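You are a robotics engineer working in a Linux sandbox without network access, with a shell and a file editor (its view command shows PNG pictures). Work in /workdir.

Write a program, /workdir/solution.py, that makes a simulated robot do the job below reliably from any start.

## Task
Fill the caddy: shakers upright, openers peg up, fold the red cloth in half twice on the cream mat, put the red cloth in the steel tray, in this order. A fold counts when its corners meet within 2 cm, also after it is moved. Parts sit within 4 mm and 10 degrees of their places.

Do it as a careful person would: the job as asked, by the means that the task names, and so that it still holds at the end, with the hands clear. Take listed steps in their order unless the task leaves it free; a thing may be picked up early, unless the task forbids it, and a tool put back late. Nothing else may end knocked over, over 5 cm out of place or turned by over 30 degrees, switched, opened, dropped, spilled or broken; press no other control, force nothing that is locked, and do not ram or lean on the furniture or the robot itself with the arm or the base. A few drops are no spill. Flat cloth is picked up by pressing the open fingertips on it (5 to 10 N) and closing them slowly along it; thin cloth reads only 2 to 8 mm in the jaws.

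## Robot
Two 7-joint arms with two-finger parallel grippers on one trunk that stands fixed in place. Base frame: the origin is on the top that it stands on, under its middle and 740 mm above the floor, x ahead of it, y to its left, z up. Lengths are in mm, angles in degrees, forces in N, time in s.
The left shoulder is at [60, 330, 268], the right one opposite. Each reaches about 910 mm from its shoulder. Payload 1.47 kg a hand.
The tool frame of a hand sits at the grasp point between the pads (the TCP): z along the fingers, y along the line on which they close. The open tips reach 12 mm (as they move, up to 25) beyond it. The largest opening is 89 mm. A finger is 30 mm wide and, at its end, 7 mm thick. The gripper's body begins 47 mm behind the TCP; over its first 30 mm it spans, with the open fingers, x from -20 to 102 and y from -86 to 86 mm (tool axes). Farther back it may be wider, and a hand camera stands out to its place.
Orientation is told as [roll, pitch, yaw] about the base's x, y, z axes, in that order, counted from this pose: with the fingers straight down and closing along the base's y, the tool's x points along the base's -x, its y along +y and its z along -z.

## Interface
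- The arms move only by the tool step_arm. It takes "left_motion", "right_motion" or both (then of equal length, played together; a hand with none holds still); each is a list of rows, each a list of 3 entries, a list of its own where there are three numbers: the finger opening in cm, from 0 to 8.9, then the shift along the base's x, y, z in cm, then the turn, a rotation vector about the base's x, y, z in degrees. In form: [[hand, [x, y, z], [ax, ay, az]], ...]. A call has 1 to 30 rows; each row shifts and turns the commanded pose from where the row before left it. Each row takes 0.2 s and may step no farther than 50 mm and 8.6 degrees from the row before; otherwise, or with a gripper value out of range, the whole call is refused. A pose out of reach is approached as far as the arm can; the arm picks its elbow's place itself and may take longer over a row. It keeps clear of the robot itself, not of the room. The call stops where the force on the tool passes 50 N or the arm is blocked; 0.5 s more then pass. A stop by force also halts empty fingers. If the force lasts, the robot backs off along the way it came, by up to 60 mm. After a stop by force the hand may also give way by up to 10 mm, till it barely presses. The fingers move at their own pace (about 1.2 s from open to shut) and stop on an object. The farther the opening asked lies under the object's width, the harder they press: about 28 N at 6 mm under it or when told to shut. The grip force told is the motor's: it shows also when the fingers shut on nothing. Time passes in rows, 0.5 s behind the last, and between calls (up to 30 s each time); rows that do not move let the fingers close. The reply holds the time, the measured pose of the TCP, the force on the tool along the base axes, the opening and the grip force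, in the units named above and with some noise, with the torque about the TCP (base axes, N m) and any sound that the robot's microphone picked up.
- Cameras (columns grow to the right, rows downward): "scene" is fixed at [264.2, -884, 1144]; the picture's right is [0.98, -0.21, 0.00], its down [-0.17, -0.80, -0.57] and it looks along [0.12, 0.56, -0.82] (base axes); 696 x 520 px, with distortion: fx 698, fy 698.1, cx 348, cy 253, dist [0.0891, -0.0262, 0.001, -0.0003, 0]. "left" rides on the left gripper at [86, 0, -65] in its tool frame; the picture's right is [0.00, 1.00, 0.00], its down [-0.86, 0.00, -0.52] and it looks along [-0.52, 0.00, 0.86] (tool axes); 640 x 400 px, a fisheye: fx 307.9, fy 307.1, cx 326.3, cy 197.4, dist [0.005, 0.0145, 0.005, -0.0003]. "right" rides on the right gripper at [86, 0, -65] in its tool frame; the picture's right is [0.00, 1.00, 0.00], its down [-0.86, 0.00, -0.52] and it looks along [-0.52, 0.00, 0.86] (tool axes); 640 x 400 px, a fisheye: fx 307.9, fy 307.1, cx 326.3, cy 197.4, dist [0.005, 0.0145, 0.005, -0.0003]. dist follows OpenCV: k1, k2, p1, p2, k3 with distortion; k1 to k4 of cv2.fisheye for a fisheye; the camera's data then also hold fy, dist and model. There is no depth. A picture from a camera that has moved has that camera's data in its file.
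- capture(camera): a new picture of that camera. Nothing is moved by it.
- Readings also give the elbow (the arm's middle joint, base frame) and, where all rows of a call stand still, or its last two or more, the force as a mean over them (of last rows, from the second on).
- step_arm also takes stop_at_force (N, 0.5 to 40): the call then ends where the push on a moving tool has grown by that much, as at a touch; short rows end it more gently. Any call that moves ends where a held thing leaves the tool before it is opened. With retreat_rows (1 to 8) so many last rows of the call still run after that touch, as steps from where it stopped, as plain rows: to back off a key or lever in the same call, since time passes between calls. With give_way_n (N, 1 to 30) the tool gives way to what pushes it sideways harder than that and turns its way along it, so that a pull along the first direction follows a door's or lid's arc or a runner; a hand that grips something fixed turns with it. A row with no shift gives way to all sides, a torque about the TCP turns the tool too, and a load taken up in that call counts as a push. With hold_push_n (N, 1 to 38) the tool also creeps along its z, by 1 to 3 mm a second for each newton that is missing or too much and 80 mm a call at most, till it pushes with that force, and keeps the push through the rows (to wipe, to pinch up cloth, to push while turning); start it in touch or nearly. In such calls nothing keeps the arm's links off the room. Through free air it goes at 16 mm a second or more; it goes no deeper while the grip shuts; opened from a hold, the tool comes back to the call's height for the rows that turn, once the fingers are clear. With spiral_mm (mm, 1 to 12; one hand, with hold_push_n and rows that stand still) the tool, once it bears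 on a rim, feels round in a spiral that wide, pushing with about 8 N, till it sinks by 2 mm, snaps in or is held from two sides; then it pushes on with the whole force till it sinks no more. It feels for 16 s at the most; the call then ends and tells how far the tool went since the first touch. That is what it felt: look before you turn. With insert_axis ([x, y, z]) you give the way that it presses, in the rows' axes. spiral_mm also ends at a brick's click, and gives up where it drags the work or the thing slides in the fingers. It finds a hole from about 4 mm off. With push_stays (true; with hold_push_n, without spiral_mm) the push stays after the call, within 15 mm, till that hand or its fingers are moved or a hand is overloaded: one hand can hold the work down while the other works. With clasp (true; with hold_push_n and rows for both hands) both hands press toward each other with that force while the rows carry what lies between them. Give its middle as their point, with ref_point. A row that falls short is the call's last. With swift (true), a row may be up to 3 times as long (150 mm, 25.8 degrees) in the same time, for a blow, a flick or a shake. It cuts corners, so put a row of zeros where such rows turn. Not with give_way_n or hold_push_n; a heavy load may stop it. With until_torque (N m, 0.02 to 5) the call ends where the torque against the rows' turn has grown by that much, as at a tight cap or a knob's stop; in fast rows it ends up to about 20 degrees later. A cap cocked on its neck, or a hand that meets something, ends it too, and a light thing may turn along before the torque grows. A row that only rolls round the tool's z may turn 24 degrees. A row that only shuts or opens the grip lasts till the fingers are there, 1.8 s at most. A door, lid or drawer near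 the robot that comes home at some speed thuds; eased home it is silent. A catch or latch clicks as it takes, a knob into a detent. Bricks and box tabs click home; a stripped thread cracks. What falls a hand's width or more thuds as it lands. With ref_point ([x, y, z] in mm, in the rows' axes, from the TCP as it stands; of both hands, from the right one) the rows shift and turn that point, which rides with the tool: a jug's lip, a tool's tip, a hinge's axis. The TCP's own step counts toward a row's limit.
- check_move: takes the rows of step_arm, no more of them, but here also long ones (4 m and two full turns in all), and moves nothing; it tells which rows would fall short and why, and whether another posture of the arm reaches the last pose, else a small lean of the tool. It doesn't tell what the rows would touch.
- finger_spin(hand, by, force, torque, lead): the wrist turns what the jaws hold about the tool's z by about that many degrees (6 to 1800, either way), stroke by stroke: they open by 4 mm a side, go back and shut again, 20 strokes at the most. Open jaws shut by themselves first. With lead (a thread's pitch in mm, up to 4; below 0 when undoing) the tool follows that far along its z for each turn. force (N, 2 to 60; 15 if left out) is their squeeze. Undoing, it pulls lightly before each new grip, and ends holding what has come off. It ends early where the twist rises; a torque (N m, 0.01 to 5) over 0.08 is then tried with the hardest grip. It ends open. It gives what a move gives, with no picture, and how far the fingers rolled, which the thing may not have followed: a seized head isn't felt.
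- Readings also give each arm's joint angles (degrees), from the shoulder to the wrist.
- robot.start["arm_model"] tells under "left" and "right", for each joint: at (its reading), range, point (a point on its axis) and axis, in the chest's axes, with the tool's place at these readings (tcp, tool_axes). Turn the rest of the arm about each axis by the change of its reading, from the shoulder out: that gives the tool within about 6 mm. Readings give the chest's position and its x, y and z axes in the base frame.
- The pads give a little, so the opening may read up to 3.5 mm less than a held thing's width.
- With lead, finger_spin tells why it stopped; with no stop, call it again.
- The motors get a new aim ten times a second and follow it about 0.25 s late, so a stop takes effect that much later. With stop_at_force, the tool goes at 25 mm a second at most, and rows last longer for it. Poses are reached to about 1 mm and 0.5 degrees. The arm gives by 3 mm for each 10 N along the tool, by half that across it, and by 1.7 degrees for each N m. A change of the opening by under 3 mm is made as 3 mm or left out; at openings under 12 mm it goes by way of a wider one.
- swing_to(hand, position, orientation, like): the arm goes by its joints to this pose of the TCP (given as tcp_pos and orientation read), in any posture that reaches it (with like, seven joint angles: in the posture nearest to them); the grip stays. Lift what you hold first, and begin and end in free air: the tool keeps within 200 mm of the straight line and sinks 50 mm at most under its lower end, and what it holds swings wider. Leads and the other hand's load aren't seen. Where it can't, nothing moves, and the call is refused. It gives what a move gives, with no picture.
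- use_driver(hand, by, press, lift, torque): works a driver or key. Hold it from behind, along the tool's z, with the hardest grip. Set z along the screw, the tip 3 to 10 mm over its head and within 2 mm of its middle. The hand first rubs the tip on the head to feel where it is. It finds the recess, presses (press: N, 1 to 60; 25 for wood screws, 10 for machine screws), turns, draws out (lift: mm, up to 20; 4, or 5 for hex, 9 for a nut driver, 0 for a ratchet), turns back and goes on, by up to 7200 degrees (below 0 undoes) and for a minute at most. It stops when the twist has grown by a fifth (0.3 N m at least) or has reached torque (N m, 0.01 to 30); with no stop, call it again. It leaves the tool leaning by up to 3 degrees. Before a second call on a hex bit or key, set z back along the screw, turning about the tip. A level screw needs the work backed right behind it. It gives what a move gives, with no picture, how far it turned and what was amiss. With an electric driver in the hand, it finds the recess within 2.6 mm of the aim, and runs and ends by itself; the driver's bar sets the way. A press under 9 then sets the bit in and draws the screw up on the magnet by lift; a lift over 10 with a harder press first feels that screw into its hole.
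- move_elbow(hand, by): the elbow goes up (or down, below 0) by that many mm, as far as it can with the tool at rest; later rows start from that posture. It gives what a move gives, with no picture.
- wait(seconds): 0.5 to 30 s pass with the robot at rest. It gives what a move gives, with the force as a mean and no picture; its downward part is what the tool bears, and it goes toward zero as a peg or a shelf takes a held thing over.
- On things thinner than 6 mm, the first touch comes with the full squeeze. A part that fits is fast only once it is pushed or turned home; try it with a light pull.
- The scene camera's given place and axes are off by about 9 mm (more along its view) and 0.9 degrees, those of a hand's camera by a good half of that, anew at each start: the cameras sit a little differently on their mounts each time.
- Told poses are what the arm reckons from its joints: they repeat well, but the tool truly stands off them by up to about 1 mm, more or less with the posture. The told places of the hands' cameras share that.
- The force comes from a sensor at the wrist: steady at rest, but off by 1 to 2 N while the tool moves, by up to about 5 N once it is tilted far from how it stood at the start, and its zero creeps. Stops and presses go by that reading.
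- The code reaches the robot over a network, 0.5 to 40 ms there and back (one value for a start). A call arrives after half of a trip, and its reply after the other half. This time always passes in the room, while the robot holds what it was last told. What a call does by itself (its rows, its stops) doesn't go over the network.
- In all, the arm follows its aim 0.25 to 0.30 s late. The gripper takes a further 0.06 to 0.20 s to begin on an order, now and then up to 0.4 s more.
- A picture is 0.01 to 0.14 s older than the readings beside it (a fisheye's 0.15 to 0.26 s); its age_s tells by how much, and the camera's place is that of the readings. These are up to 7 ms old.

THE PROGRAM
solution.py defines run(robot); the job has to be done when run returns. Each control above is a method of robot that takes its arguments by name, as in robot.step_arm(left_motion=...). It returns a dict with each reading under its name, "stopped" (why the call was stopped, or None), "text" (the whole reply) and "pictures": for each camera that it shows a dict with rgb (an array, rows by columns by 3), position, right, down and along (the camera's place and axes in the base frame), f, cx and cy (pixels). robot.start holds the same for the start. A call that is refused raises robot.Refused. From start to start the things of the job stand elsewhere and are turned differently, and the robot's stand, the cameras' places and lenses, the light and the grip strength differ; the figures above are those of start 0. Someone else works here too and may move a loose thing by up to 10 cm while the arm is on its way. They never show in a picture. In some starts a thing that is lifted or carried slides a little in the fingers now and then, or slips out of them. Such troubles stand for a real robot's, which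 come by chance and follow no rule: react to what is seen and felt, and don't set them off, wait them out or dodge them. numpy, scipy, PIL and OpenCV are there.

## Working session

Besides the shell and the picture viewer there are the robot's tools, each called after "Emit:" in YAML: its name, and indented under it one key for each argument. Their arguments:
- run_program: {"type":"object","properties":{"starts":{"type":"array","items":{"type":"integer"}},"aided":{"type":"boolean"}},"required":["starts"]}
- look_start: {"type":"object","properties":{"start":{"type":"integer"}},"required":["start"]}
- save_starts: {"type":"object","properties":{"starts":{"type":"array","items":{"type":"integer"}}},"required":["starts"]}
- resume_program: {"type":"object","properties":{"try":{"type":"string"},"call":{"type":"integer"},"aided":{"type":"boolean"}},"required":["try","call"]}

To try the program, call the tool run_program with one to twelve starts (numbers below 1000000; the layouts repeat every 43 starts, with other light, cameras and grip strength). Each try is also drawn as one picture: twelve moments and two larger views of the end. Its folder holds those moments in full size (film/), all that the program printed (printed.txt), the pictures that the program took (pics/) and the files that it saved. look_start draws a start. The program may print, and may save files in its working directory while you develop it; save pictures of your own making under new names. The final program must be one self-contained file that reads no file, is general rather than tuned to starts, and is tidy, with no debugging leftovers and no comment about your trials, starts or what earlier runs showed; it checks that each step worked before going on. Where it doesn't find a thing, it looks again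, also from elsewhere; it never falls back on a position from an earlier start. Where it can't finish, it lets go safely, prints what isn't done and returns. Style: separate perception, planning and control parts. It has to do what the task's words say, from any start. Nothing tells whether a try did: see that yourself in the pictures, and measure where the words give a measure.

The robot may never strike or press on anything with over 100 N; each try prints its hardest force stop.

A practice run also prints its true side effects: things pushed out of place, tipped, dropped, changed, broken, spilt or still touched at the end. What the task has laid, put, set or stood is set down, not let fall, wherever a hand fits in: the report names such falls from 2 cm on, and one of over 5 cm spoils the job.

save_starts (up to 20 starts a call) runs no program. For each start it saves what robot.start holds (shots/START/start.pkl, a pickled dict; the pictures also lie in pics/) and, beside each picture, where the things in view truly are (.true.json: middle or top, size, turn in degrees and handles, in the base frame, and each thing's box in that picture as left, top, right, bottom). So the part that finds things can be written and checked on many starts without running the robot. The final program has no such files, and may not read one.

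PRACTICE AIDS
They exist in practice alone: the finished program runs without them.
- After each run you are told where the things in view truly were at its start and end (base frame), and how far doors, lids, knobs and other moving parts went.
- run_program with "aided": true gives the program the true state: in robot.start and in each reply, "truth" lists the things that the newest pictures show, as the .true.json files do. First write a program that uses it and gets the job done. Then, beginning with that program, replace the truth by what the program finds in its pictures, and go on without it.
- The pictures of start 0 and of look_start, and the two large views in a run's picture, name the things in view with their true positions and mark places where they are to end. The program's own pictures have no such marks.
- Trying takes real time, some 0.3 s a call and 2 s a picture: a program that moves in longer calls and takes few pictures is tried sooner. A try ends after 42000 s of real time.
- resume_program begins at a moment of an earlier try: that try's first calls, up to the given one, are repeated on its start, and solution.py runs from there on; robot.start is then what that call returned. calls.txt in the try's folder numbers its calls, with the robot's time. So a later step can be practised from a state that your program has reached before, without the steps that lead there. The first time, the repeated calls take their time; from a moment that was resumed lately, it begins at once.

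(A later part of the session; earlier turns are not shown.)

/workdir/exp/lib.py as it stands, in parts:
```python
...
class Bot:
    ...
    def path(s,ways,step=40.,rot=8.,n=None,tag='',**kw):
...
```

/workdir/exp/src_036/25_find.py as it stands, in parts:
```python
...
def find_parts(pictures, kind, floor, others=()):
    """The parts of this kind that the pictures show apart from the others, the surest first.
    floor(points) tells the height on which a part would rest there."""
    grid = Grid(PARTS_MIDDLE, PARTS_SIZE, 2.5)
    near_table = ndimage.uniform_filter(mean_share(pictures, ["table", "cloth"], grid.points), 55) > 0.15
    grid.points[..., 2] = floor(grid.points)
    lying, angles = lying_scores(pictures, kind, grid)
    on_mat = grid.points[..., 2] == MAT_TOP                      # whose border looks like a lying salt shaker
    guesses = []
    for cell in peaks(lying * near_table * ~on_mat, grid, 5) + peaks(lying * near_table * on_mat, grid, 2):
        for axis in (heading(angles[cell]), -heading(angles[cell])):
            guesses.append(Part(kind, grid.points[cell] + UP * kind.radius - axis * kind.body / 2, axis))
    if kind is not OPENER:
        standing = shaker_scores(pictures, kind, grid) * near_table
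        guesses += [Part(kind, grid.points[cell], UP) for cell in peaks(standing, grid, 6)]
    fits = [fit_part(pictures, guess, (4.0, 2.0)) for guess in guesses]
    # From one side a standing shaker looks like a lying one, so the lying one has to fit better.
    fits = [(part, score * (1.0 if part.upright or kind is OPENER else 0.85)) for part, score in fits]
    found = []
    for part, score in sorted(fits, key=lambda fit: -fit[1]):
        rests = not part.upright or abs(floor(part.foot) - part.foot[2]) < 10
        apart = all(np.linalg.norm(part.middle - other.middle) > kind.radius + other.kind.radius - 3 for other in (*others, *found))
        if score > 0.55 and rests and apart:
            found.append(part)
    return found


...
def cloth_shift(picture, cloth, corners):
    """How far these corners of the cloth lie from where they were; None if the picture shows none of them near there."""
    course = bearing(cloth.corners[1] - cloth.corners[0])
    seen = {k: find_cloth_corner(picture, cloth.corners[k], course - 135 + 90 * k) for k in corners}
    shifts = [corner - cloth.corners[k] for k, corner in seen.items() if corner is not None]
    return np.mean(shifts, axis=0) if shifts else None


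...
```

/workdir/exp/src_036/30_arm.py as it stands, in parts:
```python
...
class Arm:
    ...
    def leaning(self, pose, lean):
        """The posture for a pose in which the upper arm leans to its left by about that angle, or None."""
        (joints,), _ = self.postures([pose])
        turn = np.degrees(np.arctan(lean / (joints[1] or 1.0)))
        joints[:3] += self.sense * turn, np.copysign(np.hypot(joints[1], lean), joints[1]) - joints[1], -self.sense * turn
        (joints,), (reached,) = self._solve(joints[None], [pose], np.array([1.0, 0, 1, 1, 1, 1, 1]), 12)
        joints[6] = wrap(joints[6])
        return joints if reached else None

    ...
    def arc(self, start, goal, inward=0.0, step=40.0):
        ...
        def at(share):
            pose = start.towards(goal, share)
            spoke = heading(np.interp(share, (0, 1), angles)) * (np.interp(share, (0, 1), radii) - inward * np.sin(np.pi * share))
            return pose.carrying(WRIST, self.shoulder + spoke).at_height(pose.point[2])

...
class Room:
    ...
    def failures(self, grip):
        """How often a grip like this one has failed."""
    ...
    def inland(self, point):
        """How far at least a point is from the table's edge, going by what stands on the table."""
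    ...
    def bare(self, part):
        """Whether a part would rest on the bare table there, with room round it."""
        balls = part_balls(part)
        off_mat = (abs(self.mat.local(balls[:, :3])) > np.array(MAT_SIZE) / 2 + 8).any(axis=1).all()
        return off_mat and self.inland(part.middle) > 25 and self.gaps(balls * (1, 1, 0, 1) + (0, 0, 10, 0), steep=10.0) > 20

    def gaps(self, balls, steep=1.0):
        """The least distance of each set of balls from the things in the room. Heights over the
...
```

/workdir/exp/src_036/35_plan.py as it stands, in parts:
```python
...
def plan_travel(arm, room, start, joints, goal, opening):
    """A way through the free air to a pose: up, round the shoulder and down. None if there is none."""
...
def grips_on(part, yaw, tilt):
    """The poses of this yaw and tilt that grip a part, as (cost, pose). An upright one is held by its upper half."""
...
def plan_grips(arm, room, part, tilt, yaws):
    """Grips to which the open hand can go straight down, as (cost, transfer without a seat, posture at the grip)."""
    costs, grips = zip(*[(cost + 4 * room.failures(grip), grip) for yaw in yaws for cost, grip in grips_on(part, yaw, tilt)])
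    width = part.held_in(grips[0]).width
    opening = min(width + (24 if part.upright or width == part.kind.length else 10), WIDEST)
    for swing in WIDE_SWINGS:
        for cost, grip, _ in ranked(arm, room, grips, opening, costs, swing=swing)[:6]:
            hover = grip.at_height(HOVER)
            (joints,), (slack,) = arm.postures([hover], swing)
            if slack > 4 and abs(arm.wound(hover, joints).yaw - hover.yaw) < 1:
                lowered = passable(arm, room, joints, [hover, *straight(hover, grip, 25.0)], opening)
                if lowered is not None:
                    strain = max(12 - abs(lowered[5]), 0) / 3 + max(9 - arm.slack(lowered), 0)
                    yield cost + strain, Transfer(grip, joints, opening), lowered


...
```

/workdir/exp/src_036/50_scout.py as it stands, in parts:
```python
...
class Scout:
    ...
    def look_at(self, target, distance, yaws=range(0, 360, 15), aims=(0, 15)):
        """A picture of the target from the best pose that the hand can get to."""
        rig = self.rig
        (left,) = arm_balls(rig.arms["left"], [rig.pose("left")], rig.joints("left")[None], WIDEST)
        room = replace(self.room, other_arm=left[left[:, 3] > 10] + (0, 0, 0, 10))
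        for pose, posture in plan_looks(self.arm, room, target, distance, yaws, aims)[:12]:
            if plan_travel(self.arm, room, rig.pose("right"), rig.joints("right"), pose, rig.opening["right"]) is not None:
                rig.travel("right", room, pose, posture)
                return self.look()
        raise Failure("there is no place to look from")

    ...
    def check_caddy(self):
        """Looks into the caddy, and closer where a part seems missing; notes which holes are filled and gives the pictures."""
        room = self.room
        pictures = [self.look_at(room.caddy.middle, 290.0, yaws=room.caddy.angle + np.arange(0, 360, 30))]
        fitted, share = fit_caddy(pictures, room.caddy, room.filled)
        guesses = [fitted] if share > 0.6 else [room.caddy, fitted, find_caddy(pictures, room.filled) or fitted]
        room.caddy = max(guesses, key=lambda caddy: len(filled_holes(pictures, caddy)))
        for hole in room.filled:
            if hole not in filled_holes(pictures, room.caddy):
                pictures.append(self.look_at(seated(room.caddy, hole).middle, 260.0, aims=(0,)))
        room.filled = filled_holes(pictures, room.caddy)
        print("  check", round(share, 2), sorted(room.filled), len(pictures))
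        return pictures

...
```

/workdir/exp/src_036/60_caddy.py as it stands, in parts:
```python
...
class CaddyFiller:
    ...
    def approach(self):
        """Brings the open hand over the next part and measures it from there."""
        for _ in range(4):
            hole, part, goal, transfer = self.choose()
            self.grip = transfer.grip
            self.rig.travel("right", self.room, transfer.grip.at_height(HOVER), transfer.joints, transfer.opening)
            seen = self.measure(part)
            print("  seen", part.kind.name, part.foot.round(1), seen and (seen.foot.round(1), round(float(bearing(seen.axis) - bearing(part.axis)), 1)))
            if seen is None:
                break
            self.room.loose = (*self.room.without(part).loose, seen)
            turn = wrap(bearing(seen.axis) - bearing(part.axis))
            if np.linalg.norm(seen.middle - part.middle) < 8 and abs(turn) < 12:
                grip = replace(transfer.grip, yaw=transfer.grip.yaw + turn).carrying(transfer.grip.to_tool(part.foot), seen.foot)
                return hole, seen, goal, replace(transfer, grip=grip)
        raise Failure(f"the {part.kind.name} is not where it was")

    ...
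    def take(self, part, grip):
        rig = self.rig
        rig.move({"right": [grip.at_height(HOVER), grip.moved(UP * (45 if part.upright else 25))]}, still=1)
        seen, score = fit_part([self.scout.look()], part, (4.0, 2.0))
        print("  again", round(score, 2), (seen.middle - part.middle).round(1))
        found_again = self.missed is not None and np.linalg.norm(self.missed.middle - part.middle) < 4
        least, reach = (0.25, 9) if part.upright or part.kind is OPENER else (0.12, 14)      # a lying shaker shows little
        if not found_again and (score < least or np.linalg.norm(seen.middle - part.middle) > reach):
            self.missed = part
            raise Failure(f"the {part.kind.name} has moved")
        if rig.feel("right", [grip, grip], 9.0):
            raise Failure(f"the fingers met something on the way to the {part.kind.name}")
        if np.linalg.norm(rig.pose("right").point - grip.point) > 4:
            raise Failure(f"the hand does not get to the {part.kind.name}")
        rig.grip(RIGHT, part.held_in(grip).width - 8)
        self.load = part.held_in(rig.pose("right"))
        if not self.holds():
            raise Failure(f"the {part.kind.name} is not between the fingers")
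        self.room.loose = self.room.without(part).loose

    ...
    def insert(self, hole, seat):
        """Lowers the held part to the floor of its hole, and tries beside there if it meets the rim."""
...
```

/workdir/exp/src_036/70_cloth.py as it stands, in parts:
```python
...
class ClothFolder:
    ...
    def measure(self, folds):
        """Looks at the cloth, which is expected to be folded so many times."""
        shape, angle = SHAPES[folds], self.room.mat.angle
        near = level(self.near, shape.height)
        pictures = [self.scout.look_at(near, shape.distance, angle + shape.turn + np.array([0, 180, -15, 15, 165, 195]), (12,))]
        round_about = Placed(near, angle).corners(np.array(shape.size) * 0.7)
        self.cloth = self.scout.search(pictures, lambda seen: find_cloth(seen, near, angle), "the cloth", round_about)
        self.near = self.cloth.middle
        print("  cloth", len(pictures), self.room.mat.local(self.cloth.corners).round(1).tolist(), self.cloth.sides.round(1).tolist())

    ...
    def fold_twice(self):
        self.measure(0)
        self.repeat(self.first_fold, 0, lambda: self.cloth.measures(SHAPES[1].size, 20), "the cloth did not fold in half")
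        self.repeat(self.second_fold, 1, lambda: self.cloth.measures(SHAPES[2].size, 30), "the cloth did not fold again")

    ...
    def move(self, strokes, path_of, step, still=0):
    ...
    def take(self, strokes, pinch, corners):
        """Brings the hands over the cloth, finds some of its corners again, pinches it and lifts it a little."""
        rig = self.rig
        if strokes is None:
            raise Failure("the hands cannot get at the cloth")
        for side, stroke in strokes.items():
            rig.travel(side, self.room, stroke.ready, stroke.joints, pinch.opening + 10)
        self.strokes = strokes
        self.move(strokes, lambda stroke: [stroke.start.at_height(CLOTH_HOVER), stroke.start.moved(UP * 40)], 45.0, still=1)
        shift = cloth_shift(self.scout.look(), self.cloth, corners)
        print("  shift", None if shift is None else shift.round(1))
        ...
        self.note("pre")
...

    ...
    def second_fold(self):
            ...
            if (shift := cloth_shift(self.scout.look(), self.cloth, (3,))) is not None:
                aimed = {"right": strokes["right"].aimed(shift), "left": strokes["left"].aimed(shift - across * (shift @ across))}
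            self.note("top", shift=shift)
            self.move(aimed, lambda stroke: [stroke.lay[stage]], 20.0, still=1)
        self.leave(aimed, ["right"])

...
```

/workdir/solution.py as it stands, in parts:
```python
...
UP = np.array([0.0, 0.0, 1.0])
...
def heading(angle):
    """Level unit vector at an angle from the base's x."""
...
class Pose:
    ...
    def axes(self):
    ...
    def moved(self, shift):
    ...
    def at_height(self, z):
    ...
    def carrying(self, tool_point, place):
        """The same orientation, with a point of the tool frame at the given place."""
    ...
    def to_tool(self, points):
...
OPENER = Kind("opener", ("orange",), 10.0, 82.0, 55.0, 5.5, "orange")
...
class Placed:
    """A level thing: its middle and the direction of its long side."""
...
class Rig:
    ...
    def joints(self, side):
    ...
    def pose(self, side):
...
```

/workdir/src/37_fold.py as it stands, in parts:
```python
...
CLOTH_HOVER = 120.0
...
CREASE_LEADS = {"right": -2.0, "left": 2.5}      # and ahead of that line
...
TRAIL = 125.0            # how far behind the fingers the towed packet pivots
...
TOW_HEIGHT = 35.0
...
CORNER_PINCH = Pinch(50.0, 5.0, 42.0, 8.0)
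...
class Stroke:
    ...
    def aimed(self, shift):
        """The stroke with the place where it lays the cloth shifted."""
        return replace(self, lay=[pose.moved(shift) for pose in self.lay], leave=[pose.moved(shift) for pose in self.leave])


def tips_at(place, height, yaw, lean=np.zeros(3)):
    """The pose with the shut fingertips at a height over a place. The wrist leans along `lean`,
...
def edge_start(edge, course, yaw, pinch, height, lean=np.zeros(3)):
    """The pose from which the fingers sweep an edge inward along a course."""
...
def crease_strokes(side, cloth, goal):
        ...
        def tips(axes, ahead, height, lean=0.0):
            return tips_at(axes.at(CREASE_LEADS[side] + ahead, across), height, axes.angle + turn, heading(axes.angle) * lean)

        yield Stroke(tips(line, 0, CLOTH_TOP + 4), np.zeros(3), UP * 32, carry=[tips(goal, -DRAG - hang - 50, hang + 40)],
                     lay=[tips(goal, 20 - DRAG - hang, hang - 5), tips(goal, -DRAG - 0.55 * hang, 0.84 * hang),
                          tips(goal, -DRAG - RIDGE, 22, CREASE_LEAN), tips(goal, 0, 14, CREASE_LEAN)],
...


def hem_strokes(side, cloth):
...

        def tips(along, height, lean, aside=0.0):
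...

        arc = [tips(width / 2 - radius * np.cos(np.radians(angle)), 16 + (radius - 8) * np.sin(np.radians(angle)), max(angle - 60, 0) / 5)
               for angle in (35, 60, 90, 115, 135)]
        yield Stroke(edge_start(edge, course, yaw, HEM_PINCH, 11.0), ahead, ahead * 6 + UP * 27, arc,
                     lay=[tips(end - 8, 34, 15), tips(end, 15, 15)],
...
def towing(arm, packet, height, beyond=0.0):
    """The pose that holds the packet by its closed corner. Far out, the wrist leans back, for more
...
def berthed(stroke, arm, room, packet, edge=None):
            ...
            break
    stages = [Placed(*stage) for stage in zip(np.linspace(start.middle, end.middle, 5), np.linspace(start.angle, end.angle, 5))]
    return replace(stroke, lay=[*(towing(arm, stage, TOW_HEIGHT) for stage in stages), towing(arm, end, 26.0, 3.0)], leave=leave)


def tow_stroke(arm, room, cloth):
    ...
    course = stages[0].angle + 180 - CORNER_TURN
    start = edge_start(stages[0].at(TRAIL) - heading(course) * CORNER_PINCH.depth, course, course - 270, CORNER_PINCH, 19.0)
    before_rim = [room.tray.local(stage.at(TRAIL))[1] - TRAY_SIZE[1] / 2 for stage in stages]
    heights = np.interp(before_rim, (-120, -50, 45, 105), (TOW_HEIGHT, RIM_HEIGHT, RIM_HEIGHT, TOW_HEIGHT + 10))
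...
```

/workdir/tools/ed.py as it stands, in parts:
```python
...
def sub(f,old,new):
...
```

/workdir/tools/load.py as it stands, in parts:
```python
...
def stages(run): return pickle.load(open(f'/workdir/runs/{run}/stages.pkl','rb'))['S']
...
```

```bash
cd /workdir && python3 - <<'E'
import sys; sys.path.insert(0,'tools')
from ed import sub
sub('src/25_find.py','''        apart = all(np.linalg.norm(part.middle - other.middle) > kind.radius + other.kind.radius - 3 for other in (*others, *found))
''','''        apart = all(np.linalg.norm(part.middle - other.middle) > kind.radius + other.kind.radius - 3
                    for other in (*others, *found))
''')
sub('src/25_find.py','''"""How far these corners of the cloth lie from where they were; None if the picture shows none of them near there."""''','''"""How far these corners of the cloth lie from where they were; None if none of them shows near there."""''')
sub('src/30_arm.py','''        turn = np.degrees(np.arctan(lean / (joints[1] or 1.0)))
        joints[:3] += self.sense * turn, np.copysign(np.hypot(joints[1], lean), joints[1]) - joints[1], -self.sense * turn
''','''        turn = self.sense * np.degrees(np.arctan(lean / (joints[1] or 1.0)))
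        joints[:3] += turn, np.copysign(np.hypot(joints[1], lean), joints[1]) - joints[1], -turn
''')
sub('src/30_arm.py','''            spoke = heading(np.interp(share, (0, 1), angles)) * (np.interp(share, (0, 1), radii) - inward * np.sin(np.pi * share))
''','''            radius = np.interp(share, (0, 1), radii) - inward * np.sin(np.pi * share)
            spoke = heading(np.interp(share, (0, 1), angles)) * radius
''')
sub('src/30_arm.py','''        return off_mat and self.inland(part.middle) > 25 and self.gaps(balls * (1, 1, 0, 1) + (0, 0, 10, 0), steep=10.0) > 20
''','''        footprint = balls * (1, 1, 0, 1) + (0, 0, 10, 0)
        return off_mat and self.inland(part.middle) > 25 and self.gaps(footprint, steep=10.0) > 20
''')
sub('src/35_plan.py','''    costs, grips = zip(*[(cost + 4 * room.failures(grip), grip) for yaw in yaws for cost, grip in grips_on(part, yaw, tilt)])
''','''    costs, grips = zip(*[(cost + 4 * room.failures(grip), grip)
                         for yaw in yaws for cost, grip in grips_on(part, yaw, tilt)])
''')
f='src/37_fold.py'
sub(f,'''        return replace(self, lay=[pose.moved(shift) for pose in self.lay], leave=[pose.moved(shift) for pose in self.leave])
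''','''        return replace(self, lay=[pose.moved(shift) for pose in self.lay],
                       leave=[pose.moved(shift) for pose in self.leave])
''')
sub(f,'''            return tips_at(axes.at(CREASE_LEADS[side] + ahead, across), height, axes.angle + turn, heading(axes.angle) * lean)
''','''            place = axes.at(CREASE_LEADS[side] + ahead, across)
            return tips_at(place, height, axes.angle + turn, heading(axes.angle) * lean)
''')
sub(f,'''np.zeros(3), UP * 32, carry=[tips(goal''','''np.zeros(3), UP * 32,
                     carry=[tips(goal''')
sub(f,'''        arc = [tips(width / 2 - radius * np.cos(np.radians(angle)), 16 + (radius - 8) * np.sin(np.radians(angle)), max(angle - 60, 0) / 5)
               for angle in (35, 60, 90, 115, 135)]
''','''        arc = [tips(width / 2 - radius * np.cos(np.radians(angle)), 16 + (radius - 8) * np.sin(np.radians(angle)),
                    max(angle - 60, 0) / 5) for angle in (35, 60, 90, 115, 135)]
''')
sub(f,'''    stages = [Placed(*stage) for stage in zip(np.linspace(start.middle, end.middle, 5), np.linspace(start.angle, end.angle, 5))]
    return replace(stroke, lay=[*(towing(arm, stage, TOW_HEIGHT) for stage in stages), towing(arm, end, 26.0, 3.0)], leave=leave)
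''','''    stages = map(Placed, np.linspace(start.middle, end.middle, 5), np.linspace(start.angle, end.angle, 5))
    lay = [*(towing(arm, stage, TOW_HEIGHT) for stage in stages), towing(arm, end, 26.0, 3.0)]
    return replace(stroke, lay=lay, leave=leave)
''')
sub(f,'''    start = edge_start(stages[0].at(TRAIL) - heading(course) * CORNER_PINCH.depth, course, course - 270, CORNER_PINCH, 19.0)
''','''    edge = stages[0].at(TRAIL) - heading(course) * CORNER_PINCH.depth
    start = edge_start(edge, course, course - 270, CORNER_PINCH, 19.0)
''')
f='src/50_scout.py'
sub(f,'''            if plan_travel(self.arm, room, rig.pose("right"), rig.joints("right"), pose, rig.opening["right"]) is not None:
''','''            if plan_travel(self.arm, room, rig.pose("right"), rig.joints("right"), pose, rig.opening["right"]):
''')
sub(f,'''"""Looks into the caddy, and closer where a part seems missing; notes which holes are filled and gives the pictures."""''','''"""Looks into the caddy, and closer where a part seems missing; notes which holes are filled
        and gives the pictures."""''')
f='src/60_caddy.py'
sub(f,'''                grip = replace(transfer.grip, yaw=transfer.grip.yaw + turn).carrying(transfer.grip.to_tool(part.foot), seen.foot)
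''','''                grip = replace(transfer.grip, yaw=transfer.grip.yaw + turn)
                grip = grip.carrying(transfer.grip.to_tool(part.foot), seen.foot)
''')
sub(f,'''        least, reach = (0.25, 9) if part.upright or part.kind is OPENER else (0.12, 14)      # a lying shaker shows little
''','''        least, reach = (0.25, 9) if part.upright or part.kind is OPENER else (0.12, 14)  # a lying shaker shows little
''')
f='src/70_cloth.py'
sub(f,'''        pictures = [self.scout.look_at(near, shape.distance, angle + shape.turn + np.array([0, 180, -15, 15, 165, 195]), (12,))]
''','''        yaws = angle + shape.turn + np.array([0, 180, -15, 15, 165, 195])
        pictures = [self.scout.look_at(near, shape.distance, yaws, (12,))]
''')
sub(f,'''"the cloth did not fold in half")''','''"the first fold failed")''')
sub(f,'''"the cloth did not fold again")''','''"the second fold failed")''')
sub(f,'''        self.move(strokes, lambda stroke: [stroke.start.at_height(CLOTH_HOVER), stroke.start.moved(UP * 40)], 45.0, still=1)
''','''        self.move(strokes, lambda stroke: [stroke.start.at_height(CLOTH_HOVER), stroke.start.moved(UP * 40)], 45.0, 1)
''')
sub(f,'''                aimed = {"right": strokes["right"].aimed(shift), "left": strokes["left"].aimed(shift - across * (shift @ across))}
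''','''                aimed = {"right": strokes["right"].aimed(shift),
                         "left": strokes["left"].aimed(shift - across * (shift @ across))}
''')
E
dev/final.sh; awk 'length>120 {print FNR": "length}' solution.py; python3 tools/t10.py 0 4 9; python3 tools/cp.py 3 2>&1 | tail -3 | cut -c1-200; grep -n -i "trial\|earlier\|debug\|start [0-9]\|note(" solution.py | cut -c1-120; cp solution.py exp/final_037.py
```

```text
2214 solution.py
0  + c-70 p0 [52,-43] a2 | + c-74 p0 [52,-43] a-0 | + c-78 p20 [52,-43] a1 |
4  + c-74 p0 [52,-43] a0 | + c-78 p20 [52,-43] a1 | + c-83 p10 [62,-43] a0 |
9  + c-73 p0 [52,-43] a1 | + c-77 p10 [52,-43] a-0 | + c-81 p20 [52,-43] a-1 |
3 0:4.5 2:2.0 4:0.1 1:7.1 3:6.7
383:        def disagreement(trial):
384:            places = np.array([Picture(shot, trial, table).on_plane(seen, CLOTH_TOP)
387:            return np.r_[scatter.ravel(), trial / [10, 10, 10, 1, 1, own_turn]]
606:            trials = [part.shifted(*move) for move in moves]
607:            scores = [likeness(pictures, trial) for trial in trials]
610:            best, part = max(scores), trials[int(np.argmax(scores))]
```

Emit:
run_program:
  starts: [2000,2001,2002,2003,2004,2005,2006,2007,2008,2009,2010,2011]

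```text
start 2000: the program ran to its end; ended at 358 s after 178 calls; force stops 0; side effects: none; picture: runs/037_start2000/film.png
truly, at the start (base frame, mm): stall caddy middle [293.0, -439.0, 16.0], turned -171.0 degrees; salt shaker middle [312.0, -320.0, 37.0], turned -100.0 degrees; peg opener middle [250.0, -263.0, 9.0], turned -92.0 degrees; mint shaker middle [204.0, -329.0, 37.0], turned 113.0 degrees; peg opener middle [394.0, -272.0, 9.0], turned -86.0 degrees; spice shaker middle [410.0, -333.0, 37.0], turned -110.0 degrees; red cloth middle [424.0, -65.0, 5.0], its own corners [[224.0, 76.0, 5.0], [232.0, -206.0, 6.0], [615.0, -200.0, 5.0], [607.0, 82.0, 5.0]], 100% lying open; cream mat top [429.0, -70.0, 4.0], turned -90.0 degrees; tray top [616.0, -355.0, 4.0], turned 0.0 degrees; steel tray middle [616.0, -355.0, 10.0], turned 0.0 degrees
truly, at the end (base frame, mm): stall caddy middle [293.0, -439.0, 16.0], turned -171.0 degrees; salt shaker middle [391.0, -423.0, 43.0], turned -111.0 degrees; peg opener middle [341.0, -430.0, 47.0], turned 32.0 degrees; mint shaker middle [295.0, -438.0, 43.0], turned 114.0 degrees; peg opener middle [249.0, -445.0, 47.0], turned 31.0 degrees; spice shaker middle [196.0, -456.0, 43.0], turned -150.0 degrees; red cloth middle [611.0, -360.0, 9.0], its own corners [[509.0, -300.0, 7.0], [513.0, -299.0, 15.0], [518.0, -311.0, 19.0], [516.0, -305.0, 5.0]], 28% lying open; cream mat top [429.0, -70.0, 4.0], turned -90.0 degrees; tray top [616.0, -355.0, 4.0], turned 0.0 degrees; steel tray middle [616.0, -355.0, 10.0], turned 0.0 degrees
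Done: the caddy is filled and the cloth lies folded in the tray.

start 2001: the program ran to its end; ended at 420 s after 198 calls; force stops 0; side effects: none; picture: runs/037_start2001/film.png
truly, at the start (base frame, mm): stall caddy middle [326.0, -426.0, 16.0], turned -125.0 degrees; salt shaker middle [386.0, -224.0, 37.0], turned -179.0 degrees; peg opener middle [308.0, -266.0, 9.0], turned -45.0 degrees; mint shaker middle [516.0, -197.0, 37.0], turned 107.0 degrees; peg opener middle [392.0, -137.0, 9.0], turned -42.0 degrees; spice shaker middle [440.0, -181.0, 37.0], turned -36.0 degrees; red cloth middle [301.0, 47.0, 5.0], its own corners [[59.0, 8.0, 5.0], [263.0, -188.0, 6.0], [532.0, 84.0, 5.0], [329.0, 280.0, 5.0]], 100% lying open; cream mat top [282.0, 42.0, 4.0], turned -45.0 degrees; tray top [620.0, -51.0, 4.0], turned 45.0 degrees; steel tray middle [620.0, -51.0, 10.0], turned 45.0 degrees
truly, at the end (base frame, mm): stall caddy middle [326.0, -426.0, 16.0], turned -125.0 degrees; salt shaker middle [384.0, -345.0, 43.0], turned 175.0 degrees; peg opener middle [301.0, -463.0, 47.0], turned 77.0 degrees; mint shaker middle [327.0, -424.0, 43.0], turned 84.0 degrees; peg opener middle [355.0, -387.0, 47.0], turned 123.0 degrees; spice shaker middle [269.0, -506.0, 43.0], turned -91.0 degrees; red cloth middle [622.0, -54.0, 8.0], its own corners [[506.0, -77.0, 7.0], [507.0, -76.0, 11.0], [521.0, -80.0, 20.0], [514.0, -75.0, 5.0]], 28% lying open; cream mat top [282.0, 42.0, 4.0], turned -45.0 degrees; tray top [620.0, -51.0, 4.0], turned 45.0 degrees; steel tray middle [620.0, -51.0, 10.0], turned 45.0 degrees
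Looking again, because the opener has moved.
Done: the caddy is filled and the cloth lies folded in the tray.

start 2002: the program ran to its end; ended at 363 s after 171 calls; force stops 0; side effects: none; picture: runs/037_start2002/film.png
truly, at the start (base frame, mm): stall caddy middle [484.0, -286.0, 16.0], turned 43.0 degrees; salt shaker middle [406.0, -201.0, 37.0], turned -21.0 degrees; peg opener middle [326.0, -256.0, 9.0], turned -32.0 degrees; mint shaker middle [209.0, -331.0, 37.0], turned -79.0 degrees; peg opener middle [426.0, -97.0, 9.0], turned -49.0 degrees; spice shaker middle [493.0, -158.0, 37.0], turned -35.0 degrees; red cloth middle [302.0, 53.0, 5.0], its own corners [[59.0, 21.0, 5.0], [257.0, -180.0, 6.0], [534.0, 84.0, 5.0], [337.0, 285.0, 5.0]], 100% lying open; cream mat top [282.0, 42.0, 4.0], turned -45.0 degrees; tray top [630.0, -14.0, 4.0], turned 50.0 degrees; steel tray middle [630.0, -14.0, 10.0], turned 50.0 degrees
truly, at the end (base frame, mm): stall caddy middle [484.0, -286.0, 16.0], turned 43.0 degrees; salt shaker middle [412.0, -355.0, 43.0], turned -29.0 degrees; peg opener middle [515.0, -254.0, 47.0], turned 66.0 degrees; mint shaker middle [481.0, -289.0, 43.0], turned -76.0 degrees; peg opener middle [448.0, -321.0, 47.0], turned 66.0 degrees; spice shaker middle [556.0, -220.0, 43.0], turned -42.0 degrees; red cloth middle [652.0, 2.0, 9.0], its own corners [[540.0, -7.0, 6.0], [532.0, -1.0, 14.0], [545.0, -7.0, 19.0], [547.0, -4.0, 5.0]], 28% lying open; cream mat top [282.0, 42.0, 4.0], turned -45.0 degrees; tray top [630.0, -14.0, 4.0], turned 50.0 degrees; steel tray middle [630.0, -14.0, 10.0], turned 50.0 degrees
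Done: the caddy is filled and the cloth lies folded in the tray.

start 2003: the program ran to its end; ended at 351 s after 169 calls; force stops 0; side effects: none; picture: runs/037_start2003/film.png
truly, at the start (base frame, mm): stall caddy middle [493.0, -404.0, 16.0], turned 43.0 degrees; salt shaker middle [218.0, -344.0, 37.0], turned -142.0 degrees; peg opener middle [348.0, -307.0, 9.0], turned -47.0 degrees; mint shaker middle [352.0, -376.0, 37.0], turned -29.0 degrees; peg opener middle [447.0, -242.0, 9.0], turned -49.0 degrees; spice shaker middle [505.0, -277.0, 37.0], turned -142.0 degrees; red cloth middle [349.0, -43.0, 5.0], its own corners [[105.0, -73.0, 5.0], [302.0, -276.0, 6.0], [581.0, -14.0, 5.0], [385.0, 189.0, 5.0]], 100% lying open; cream mat top [353.0, -29.0, 4.0], turned -45.0 degrees; tray top [697.0, -90.0, 4.0], turned 45.0 degrees; steel tray middle [697.0, -90.0, 10.0], turned 45.0 degrees
truly, at the end (base frame, mm): stall caddy middle [493.0, -404.0, 16.0], turned 43.0 degrees; salt shaker middle [421.0, -472.0, 43.0], turned -168.0 degrees; peg opener middle [456.0, -436.0, 47.0], turned 65.0 degrees; mint shaker middle [491.0, -406.0, 43.0], turned -25.0 degrees; peg opener middle [525.0, -372.0, 47.0], turned 66.0 degrees; spice shaker middle [564.0, -336.0, 43.0], turned -140.0 degrees; red cloth middle [707.0, -92.0, 9.0], its own corners [[594.0, -112.0, 6.0], [589.0, -106.0, 14.0], [601.0, -111.0, 18.0], [602.0, -108.0, 5.0]], 28% lying open; cream mat top [353.0, -29.0, 4.0], turned -45.0 degrees; tray top [697.0, -90.0, 4.0], turned 45.0 degrees; steel tray middle [697.0, -90.0, 10.0], turned 45.0 degrees
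Done: the caddy is filled and the cloth lies folded in the tray.

start 2004: the program ran to its end; ended at 381 s after 174 calls; force stops 0; side effects: none; picture: runs/037_start2004/film.png
truly, at the start (base frame, mm): stall caddy middle [455.0, -292.0, 16.0], turned 49.0 degrees; salt shaker middle [165.0, -246.0, 37.0], turned -98.0 degrees; peg opener middle [312.0, -242.0, 9.0], turned -23.0 degrees; mint shaker middle [181.0, -334.0, 37.0], turned 45.0 degrees; peg opener middle [396.0, -124.0, 9.0], turned -45.0 degrees; spice shaker middle [449.0, -170.0, 37.0], turned -74.0 degrees; red cloth middle [297.0, 42.0, 5.0], its own corners [[55.0, 6.0, 5.0], [256.0, -192.0, 6.0], [529.0, 77.0, 5.0], [328.0, 275.0, 5.0]], 100% lying open; cream mat top [282.0, 42.0, 4.0], turned -45.0 degrees; tray top [638.0, -22.0, 4.0], turned 41.0 degrees; steel tray middle [638.0, -22.0, 10.0], turned 41.0 degrees
truly, at the end (base frame, mm): stall caddy middle [455.0, -292.0, 16.0], turned 49.0 degrees; salt shaker middle [390.0, -369.0, 43.0], turned -139.0 degrees; peg opener middle [422.0, -330.0, 47.0], turned 71.0 degrees; mint shaker middle [453.0, -295.0, 43.0], turned 44.0 degrees; peg opener middle [482.0, -260.0, 47.0], turned 72.0 degrees; spice shaker middle [520.0, -218.0, 43.0], turned -74.0 degrees; red cloth middle [636.0, -30.0, 8.0], its own corners [[519.0, -50.0, 6.0], [520.0, -48.0, 15.0], [532.0, -51.0, 18.0], [528.0, -45.0, 5.0]], 27% lying open; cream mat top [282.0, 42.0, 4.0], turned -45.0 degrees; tray top [638.0, -22.0, 4.0], turned 41.0 degrees; steel tray middle [638.0, -22.0, 10.0], turned 41.0 degrees
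Done: the caddy is filled and the cloth lies folded in the tray.

start 2005: the program ran to its end; ended at 340 s after 170 calls; force stops 0; side effects: none; picture: runs/037_start2005/film.png
truly, at the start (base frame, mm): stall caddy middle [540.0, -344.0, 16.0], turned 45.0 degrees; salt shaker middle [342.0, -390.0, 37.0], turned 3.0 degrees; peg opener middle [390.0, -299.0, 9.0], turned -34.0 degrees; mint shaker middle [439.0, -349.0, 37.0], turned 156.0 degrees; peg opener middle [459.0, -203.0, 9.0], turned -46.0 degrees; spice shaker middle [515.0, -239.0, 37.0], turned 100.0 degrees; red cloth middle [354.0, -13.0, 5.0], its own corners [[111.0, -45.0, 5.0], [309.0, -247.0, 6.0], [587.0, 17.0, 5.0], [389.0, 219.0, 5.0]], 100% lying open; cream mat top [353.0, -29.0, 4.0], turned -45.0 degrees; tray top [707.0, -92.0, 4.0], turned 49.0 degrees; steel tray middle [707.0, -92.0, 10.0], turned 49.0 degrees
truly, at the end (base frame, mm): stall caddy middle [540.0, -343.0, 16.0], turned 45.0 degrees; salt shaker middle [469.0, -414.0, 43.0], turned -3.0 degrees; peg opener middle [505.0, -378.0, 47.0], turned 67.0 degrees; mint shaker middle [538.0, -345.0, 43.0], turned 160.0 degrees; peg opener middle [572.0, -311.0, 47.0], turned 57.0 degrees; spice shaker middle [609.0, -275.0, 43.0], turned 95.0 degrees; red cloth middle [717.0, -86.0, 9.0], its own corners [[604.0, -106.0, 6.0], [599.0, -105.0, 14.0], [612.0, -111.0, 19.0], [613.0, -101.0, 5.0]], 28% lying open; cream mat top [353.0, -29.0, 4.0], turned -45.0 degrees; tray top [707.0, -92.0, 4.0], turned 49.0 degrees; steel tray middle [707.0, -92.0, 10.0], turned 49.0 degrees
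Done: the caddy is filled and the cloth lies folded in the tray.

start 2006: the program ran to its end; ended at 352 s after 173 calls; force stops 0; side effects: none; picture: runs/037_start2006/film.png
truly, at the start (base frame, mm): stall caddy middle [506.0, -393.0, 16.0], turned 41.0 degrees; salt shaker middle [273.0, -402.0, 37.0], turned 21.0 degrees; peg opener middle [378.0, -283.0, 9.0], turned -42.0 degrees; mint shaker middle [432.0, -299.0, 37.0], turned 129.0 degrees; peg opener middle [462.0, -198.0, 9.0], turned -44.0 degrees; spice shaker middle [523.0, -224.0, 37.0], turned -68.0 degrees; red cloth middle [347.0, -37.0, 5.0], its own corners [[105.0, -73.0, 5.0], [306.0, -272.0, 6.0], [579.0, -3.0, 5.0], [378.0, 195.0, 5.0]], 100% lying open; cream mat top [353.0, -29.0, 4.0], turned -45.0 degrees; tray top [704.0, -80.0, 4.0], turned 47.0 degrees; steel tray middle [704.0, -80.0, 10.0], turned 47.0 degrees
truly, at the end (base frame, mm): stall caddy middle [506.0, -393.0, 16.0], turned 41.0 degrees; salt shaker middle [430.0, -458.0, 43.0], turned 21.0 degrees; peg opener middle [467.0, -424.0, 47.0], turned 63.0 degrees; mint shaker middle [504.0, -394.0, 43.0], turned 128.0 degrees; peg opener middle [538.0, -363.0, 47.0], turned 64.0 degrees; spice shaker middle [580.0, -329.0, 43.0], turned -67.0 degrees; red cloth middle [710.0, -70.0, 9.0], its own corners [[594.0, -92.0, 6.0], [593.0, -79.0, 15.0], [606.0, -82.0, 18.0], [602.0, -90.0, 5.0]], 27% lying open; cream mat top [353.0, -29.0, 4.0], turned -45.0 degrees; tray top [704.0, -80.0, 4.0], turned 47.0 degrees; steel tray middle [704.0, -80.0, 10.0], turned 47.0 degrees
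Done: the caddy is filled and the cloth lies folded in the tray.

start 2007: the program ran to its end; ended at 341 s after 170 calls; force stops 0; side effects: none; picture: runs/037_start2007/film.png
truly, at the start (base frame, mm): stall caddy middle [307.0, -428.0, 16.0], turned 179.0 degrees; salt shaker middle [187.0, -348.0, 37.0], turned 63.0 degrees; peg opener middle [240.0, -272.0, 9.0], turned -101.0 degrees; mint shaker middle [325.0, -331.0, 37.0], turned 68.0 degrees; peg opener middle [370.0, -273.0, 9.0], turned -92.0 degrees; spice shaker middle [402.0, -336.0, 37.0], turned 138.0 degrees; red cloth middle [444.0, -81.0, 5.0], its own corners [[250.0, 68.0, 5.0], [247.0, -214.0, 6.0], [630.0, -224.0, 5.0], [633.0, 59.0, 5.0]], 100% lying open; cream mat top [429.0, -70.0, 4.0], turned -90.0 degrees; tray top [610.0, -357.0, 4.0], turned 6.0 degrees; steel tray middle [610.0, -357.0, 10.0], turned 6.0 degrees
truly, at the end (base frame, mm): stall caddy middle [307.0, -428.0, 16.0], turned 180.0 degrees; salt shaker middle [408.0, -430.0, 43.0], turned 23.0 degrees; peg opener middle [356.0, -430.0, 47.0], turned 22.0 degrees; mint shaker middle [310.0, -429.0, 43.0], turned 48.0 degrees; peg opener middle [263.0, -429.0, 47.0], turned 22.0 degrees; spice shaker middle [208.0, -428.0, 43.0], turned 108.0 degrees; red cloth middle [628.0, -370.0, 9.0], its own corners [[534.0, -301.0, 6.0], [538.0, -298.0, 15.0], [540.0, -313.0, 16.0], [542.0, -303.0, 5.0]], 28% lying open; cream mat top [429.0, -70.0, 4.0], turned -90.0 degrees; tray top [610.0, -357.0, 4.0], turned 6.0 degrees; steel tray middle [610.0, -357.0, 10.0], turned 6.0 degrees
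Done: the caddy is filled and the cloth lies folded in the tray.

start 2008: the program ran to its end; ended at 834 s after 421 calls; force stops 0; side effects: none; picture: runs/037_start2008/film.png
truly, at the start (base frame, mm): stall caddy middle [347.0, -318.0, 16.0], turned 1.0 degrees; salt shaker middle [154.0, -177.0, 37.0], turned 41.0 degrees; peg opener middle [273.0, -243.0, 9.0], turned -86.0 degrees; mint shaker middle [180.0, -328.0, 37.0], turned -4.0 degrees; peg opener middle [345.0, -197.0, 9.0], turned -91.0 degrees; spice shaker middle [444.0, -235.0, 37.0], turned -106.0 degrees; red cloth middle [417.0, 32.0, 5.0], its own corners [[223.0, 182.0, 5.0], [219.0, -100.0, 6.0], [602.0, -112.0, 5.0], [606.0, 171.0, 5.0]], 100% lying open; cream mat top [429.0, 30.0, 4.0], turned -90.0 degrees; tray top [629.0, -267.0, 4.0], turned -1.0 degrees; steel tray middle [629.0, -267.0, 10.0], turned -1.0 degrees
truly, at the end (base frame, mm): stall caddy middle [363.0, -317.0, 16.0], turned 1.0 degrees; salt shaker middle [262.0, -318.0, 43.0], turned -13.0 degrees; peg opener middle [313.0, -317.0, 47.0], turned 153.0 degrees; mint shaker middle [175.0, -327.0, 37.0], turned -125.0 degrees; peg opener middle [408.0, -315.0, 47.0], turned -26.0 degrees; spice shaker middle [461.0, -316.0, 43.0], turned -111.0 degrees; red cloth middle [631.0, -287.0, 8.0], its own corners [[529.0, -224.0, 6.0], [533.0, -224.0, 15.0], [541.0, -235.0, 20.0], [539.0, -228.0, 5.0]], 27% lying open; cream mat top [429.0, 30.0, 4.0], turned -90.0 degrees; tray top [630.0, -267.0, 4.0], turned 0.0 degrees; steel tray middle [630.0, -267.0, 10.0], turned 0.0 degrees
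Looking again, because the mint shaker has moved.
Looking again, because the caddy is not where it was.
Looking again, because a move was stopped: stopped in row 7 (right hand): the held thing left the tool; the commanded pose is now the measured one.
Looking again, because a move was refused: it found no way there; nothing moved.
Looking again, because the hand cannot get at the mint shaker.
Looking again, because a move was refused: it found no way there; nothing moved.
Looking again, because the hand cannot get at the mint shaker.
Looking again, because the right hand fell short of its goal.
Looking again, because the hand cannot get at the mint shaker.
Looking again, because the hand cannot get at the mint shaker.
Looking again, because the hand cannot get at the mint shaker.
Looking again, because the hand cannot get at the mint shaker.
Looking again, because the hand cannot get at the mint shaker.
Looking again, because a move was refused: it found no way there; nothing moved.
Looking again, because the hand cannot get at the mint shaker.
Looking again, because the hand cannot get at the mint shaker.
Not done: filling the caddy, because not every part got into its hole.

start 2009: the program ran to its end; ended at 374 s after 180 calls; force stops 0; side effects: none; picture: runs/037_start2009/film.png
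truly, at the start (base frame, mm): stall caddy middle [339.0, -325.0, 16.0], turned 0.0 degrees; salt shaker middle [258.0, -244.0, 37.0], turned -84.0 degrees; peg opener middle [343.0, -259.0, 9.0], turned -91.0 degrees; mint shaker middle [158.0, -207.0, 37.0], turned -11.0 degrees; peg opener middle [386.0, -171.0, 9.0], turned -84.0 degrees; spice shaker middle [436.0, -231.0, 37.0], turned -78.0 degrees; red cloth middle [414.0, 28.0, 5.0], its own corners [[219.0, 176.0, 5.0], [218.0, -107.0, 6.0], [601.0, -113.0, 5.0], [602.0, 169.0, 5.0]], 100% lying open; cream mat top [429.0, 30.0, 4.0], turned -90.0 degrees; tray top [629.0, -266.0, 4.0], turned -3.0 degrees; steel tray middle [629.0, -266.0, 10.0], turned -3.0 degrees
truly, at the end (base frame, mm): stall caddy middle [339.0, -325.0, 16.0], turned 0.0 degrees; salt shaker middle [239.0, -326.0, 43.0], turned -103.0 degrees; peg opener middle [385.0, -325.0, 47.0], turned 22.0 degrees; mint shaker middle [337.0, -326.0, 43.0], turned -49.0 degrees; peg opener middle [291.0, -325.0, 47.0], turned 22.0 degrees; spice shaker middle [437.0, -325.0, 43.0], turned -79.0 degrees; red cloth middle [619.0, -285.0, 8.0], its own corners [[524.0, -215.0, 7.0], [525.0, -218.0, 16.0], [532.0, -230.0, 18.0], [532.0, -220.0, 5.0]], 27% lying open; cream mat top [429.0, 30.0, 4.0], turned -90.0 degrees; tray top [629.0, -266.0, 4.0], turned -3.0 degrees; steel tray middle [629.0, -266.0, 10.0], turned -3.0 degrees
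Done: the caddy is filled and the cloth lies folded in the tray.

start 2010: the program ran to its end; ended at 435 s after 208 calls; force stops 0; side effects: none; picture: runs/037_start2010/film.png
truly, at the start (base frame, mm): stall caddy middle [339.0, -337.0, 16.0], turned -2.0 degrees; salt shaker middle [76.0, -196.0, 37.0], turned 177.0 degrees; peg opener middle [242.0, -204.0, 9.0], turned -100.0 degrees; mint shaker middle [328.0, -227.0, 37.0], turned 170.0 degrees; peg opener middle [426.0, -171.0, 9.0], turned -81.0 degrees; spice shaker middle [422.0, -253.0, 37.0], turned -102.0 degrees; red cloth middle [431.0, 23.0, 5.0], its own corners [[235.0, 169.0, 5.0], [236.0, -113.0, 6.0], [619.0, -117.0, 5.0], [618.0, 165.0, 5.0]], 100% lying open; cream mat top [429.0, 30.0, 4.0], turned -90.0 degrees; tray top [641.0, -258.0, 4.0], turned 3.0 degrees; steel tray middle [641.0, -258.0, 10.0], turned 3.0 degrees
truly, at the end (base frame, mm): stall caddy middle [339.0, -337.0, 16.0], turned -2.0 degrees; salt shaker middle [240.0, -334.0, 43.0], turned -123.0 degrees; peg opener middle [384.0, -339.0, 47.0], turned -160.0 degrees; mint shaker middle [337.0, -337.0, 43.0], turned 147.0 degrees; peg opener middle [290.0, -336.0, 47.0], turned 21.0 degrees; spice shaker middle [438.0, -342.0, 43.0], turned -105.0 degrees; red cloth middle [635.0, -266.0, 8.0], its own corners [[530.0, -212.0, 7.0], [531.0, -214.0, 16.0], [539.0, -222.0, 18.0], [539.0, -214.0, 5.0]], 27% lying open; cream mat top [429.0, 30.0, 4.0], turned -90.0 degrees; tray top [641.0, -258.0, 4.0], turned 3.0 degrees; steel tray middle [641.0, -258.0, 10.0], turned 3.0 degrees
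Looking again, because a move was stopped: stopped in row 5 (right hand): the held thing left the tool; the commanded pose is now the measured one.
Done: the caddy is filled and the cloth lies folded in the tray.

start 2011: the program ran to its end; ended at 363 s after 182 calls; force stops 0; side effects: none; picture: runs/037_start2011/film.png
truly, at the start (base frame, mm): stall caddy middle [290.0, -341.0, 16.0], turned 3.0 degrees; salt shaker middle [191.0, -239.0, 37.0], turned -166.0 degrees; peg opener middle [236.0, -174.0, 9.0], turned -107.0 degrees; mint shaker middle [323.0, -223.0, 37.0], turned -116.0 degrees; peg opener middle [367.0, -170.0, 9.0], turned -95.0 degrees; spice shaker middle [412.0, -252.0, 37.0], turned 20.0 degrees; red cloth middle [430.0, 30.0, 5.0], its own corners [[235.0, 179.0, 5.0], [233.0, -104.0, 6.0], [616.0, -113.0, 5.0], [619.0, 170.0, 5.0]], 100% lying open; cream mat top [429.0, 30.0, 4.0], turned -90.0 degrees; tray top [630.0, -265.0, 4.0], turned 4.0 degrees; steel tray middle [630.0, -265.0, 10.0], turned 4.0 degrees
truly, at the end (base frame, mm): stall caddy middle [291.0, -341.0, 16.0], turned 3.0 degrees; salt shaker middle [190.0, -346.0, 43.0], turned 147.0 degrees; peg opener middle [335.0, -338.0, 47.0], turned -154.0 degrees; mint shaker middle [287.0, -341.0, 43.0], turned -133.0 degrees; peg opener middle [243.0, -343.0, 47.0], turned -20.0 degrees; spice shaker middle [389.0, -335.0, 43.0], turned 14.0 degrees; red cloth middle [625.0, -269.0, 9.0], its own corners [[517.0, -218.0, 5.0], [520.0, -220.0, 13.0], [526.0, -232.0, 17.0], [532.0, -216.0, 5.0]], 27% lying open; cream mat top [429.0, 30.0, 4.0], turned -90.0 degrees; tray top [630.0, -265.0, 4.0], turned 4.0 degrees; steel tray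 middle [630.0, -265.0, 10.0], turned 4.0 degrees
Looking again, because the opener has moved.
Done: the caddy is filled and the cloth lies folded in the tray.
```

```bash
cd /workdir && cat > tools/ev.py <<'E'
import numpy as np,itertools
def ev(start,corners,mid,tray,ang,caddy=None,parts=()):
    c=np.array(corners,float); pr=list(itertools.combinations(range(4),2))
    d2=max(np.linalg.norm(c[a,:2]-c[b,:2]) for a,b in pr); d3,w=max((np.linalg.norm(c[a]-c[b]),(a,b)) for a,b in pr)
    a=np.radians(ang); R=np.array([[np.cos(a),-np.sin(a)],[np.sin(a),np.cos(a)]]); loc=lambda p:(np.array(p,float)[...,:2]-tray)@R
    d=(c[:,:2]-c[3,:2])@R
    print(start,'2D %.1f 3D %.1f'%(d2,d3),w,'rel3',d[:3].round().astype(int).tolist(),'z',c[:,2].astype(int).tolist(),'mid',loc(mid).round(),'own',loc(c).mean(0).round())
E
python3 - <<'E'
import sys; sys.path.insert(0,'tools')
from ev import ev
ev(2000,[[509,-300,7],[513,-299,15],[518,-311,19],[516,-305,5]],[611,-360],[616,-355],0)
ev(2001,[[506,-77,7],[507,-76,11],[521,-80,20],[514,-75,5]],[622,-54],[620,-51],45)
ev(2002,[[540,-7,6],[532,-1,14],[545,-7,19],[547,-4,5]],[652,2],[630,-14],50)
ev(2003,[[594,-112,6],[589,-106,14],[601,-111,18],[602,-108,5]],[707,-92],[697,-90],45)
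ev(2004,[[519,-50,6],[520,-48,15],[532,-51,18],[528,-45,5]],[636,-30],[638,-22],41)
ev(2005,[[604,-106,6],[599,-105,14],[612,-111,19],[613,-101,5]],[717,-86],[707,-92],49)
ev(2006,[[594,-92,6],[593,-79,15],[606,-82,18],[602,-90,5]],[710,-70],[704,-80],47)
ev(2007,[[534,-301,6],[538,-298,15],[540,-313,16],[542,-303,5]],[628,-370],[610,-357],6)
ev(2008,[[529,-224,6],[533,-224,15],[541,-235,20],[539,-228,5]],[631,-287],[630,-267],0)
ev(2009,[[524,-215,7],[525,-218,16],[532,-230,18],[532,-220,5]],[619,-285],[629,-266],-3)
ev(2010,[[530,-212,7],[531,-214,16],[539,-222,18],[539,-214,5]],[635,-266],[641,-258],3)
ev(2011,[[517,-218,5],[520,-220,13],[526,-232,17],[532,-216,5]],[625,-269],[630,-265],4)
E
ls runs/037_start2008; wc -l runs/037_start2008/calls.txt; sed -n 20,24p runs/037_start2008/calls.txt | cut -c1-250
```

```text
2000 2D 14.2 3D 18.6 (0, 2) rel3 [[-7, 5], [-3, 6], [2, -6]] z [7, 15, 19, 5] mid [-5. -5.] own [-102.   51.]
2001 2D 15.3 3D 20.1 (0, 2) rel3 [[-7, 4], [-6, 4], [1, -8]] z [7, 11, 20, 5] mid [-1. -4.] own [-95.  58.]
2002 2D 15.3 3D 17.7 (1, 3) rel3 [[-7, 3], [-7, 13], [-4, 0]] z [6, 14, 19, 5] mid [26. -7.] own [-50.  74.]
2003 2D 13.2 3D 15.9 (1, 3) rel3 [[-8, 3], [-8, 11], [-3, -1]] z [6, 14, 18, 5] mid [ 6. -8.] own [-85.  57.]
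2004 2D 13.0 3D 17.7 (0, 2) rel3 [[-10, 2], [-8, 3], [-1, -7]] z [6, 15, 18, 5] mid [-7. -5.] own [-103.   54.]
2005 2D 14.6 3D 17.2 (2, 3) rel3 [[-10, 4], [-12, 8], [-8, -6]] z [6, 14, 19, 5] mid [11. -4.] own [-76.  66.]
2006 2D 15.6 3D 19.7 (0, 2) rel3 [[-7, 4], [2, 14], [9, 3]] z [6, 15, 18, 5] mid [11.  2.] own [-76.  73.]
2007 2D 15.1 3D 16.7 (0, 2) rel3 [[-8, 3], [-3, 5], [-3, -10]] z [6, 15, 16, 5] mid [ 17. -15.] own [-66.  60.]
2008 2D 16.3 3D 21.5 (0, 2) rel3 [[-10, 4], [-6, 4], [2, -7]] z [6, 15, 20, 5] mid [  1. -20.] own [-94.  39.]
2009 2D 17.0 3D 20.2 (0, 2) rel3 [[-8, 5], [-7, 2], [1, -10]] z [7, 16, 18, 5] mid [ -9. -19.] own [-103.   40.]
2010 2D 13.5 3D 17.4 (0, 2) rel3 [[-9, 2], [-8, 0], [0, -8]] z [7, 16, 18, 5] mid [-6. -8.] own [-104.   48.]
2011 2D 17.1 3D 20.9 (2, 3) rel3 [[-15, -1], [-12, -3], [-7, -16]] z [5, 13, 17, 5] mid [-5. -4.] own [-103.   51.]
calls.txt
film
film.png
pics
printed.txt
solution.py
418 runs/037_start2008/calls.txt
20 54.9 s step_arm
21 54.9 s capture
22 57.6 s step_arm
23 59.4 s step_arm
24 62.6 s step_arm
```

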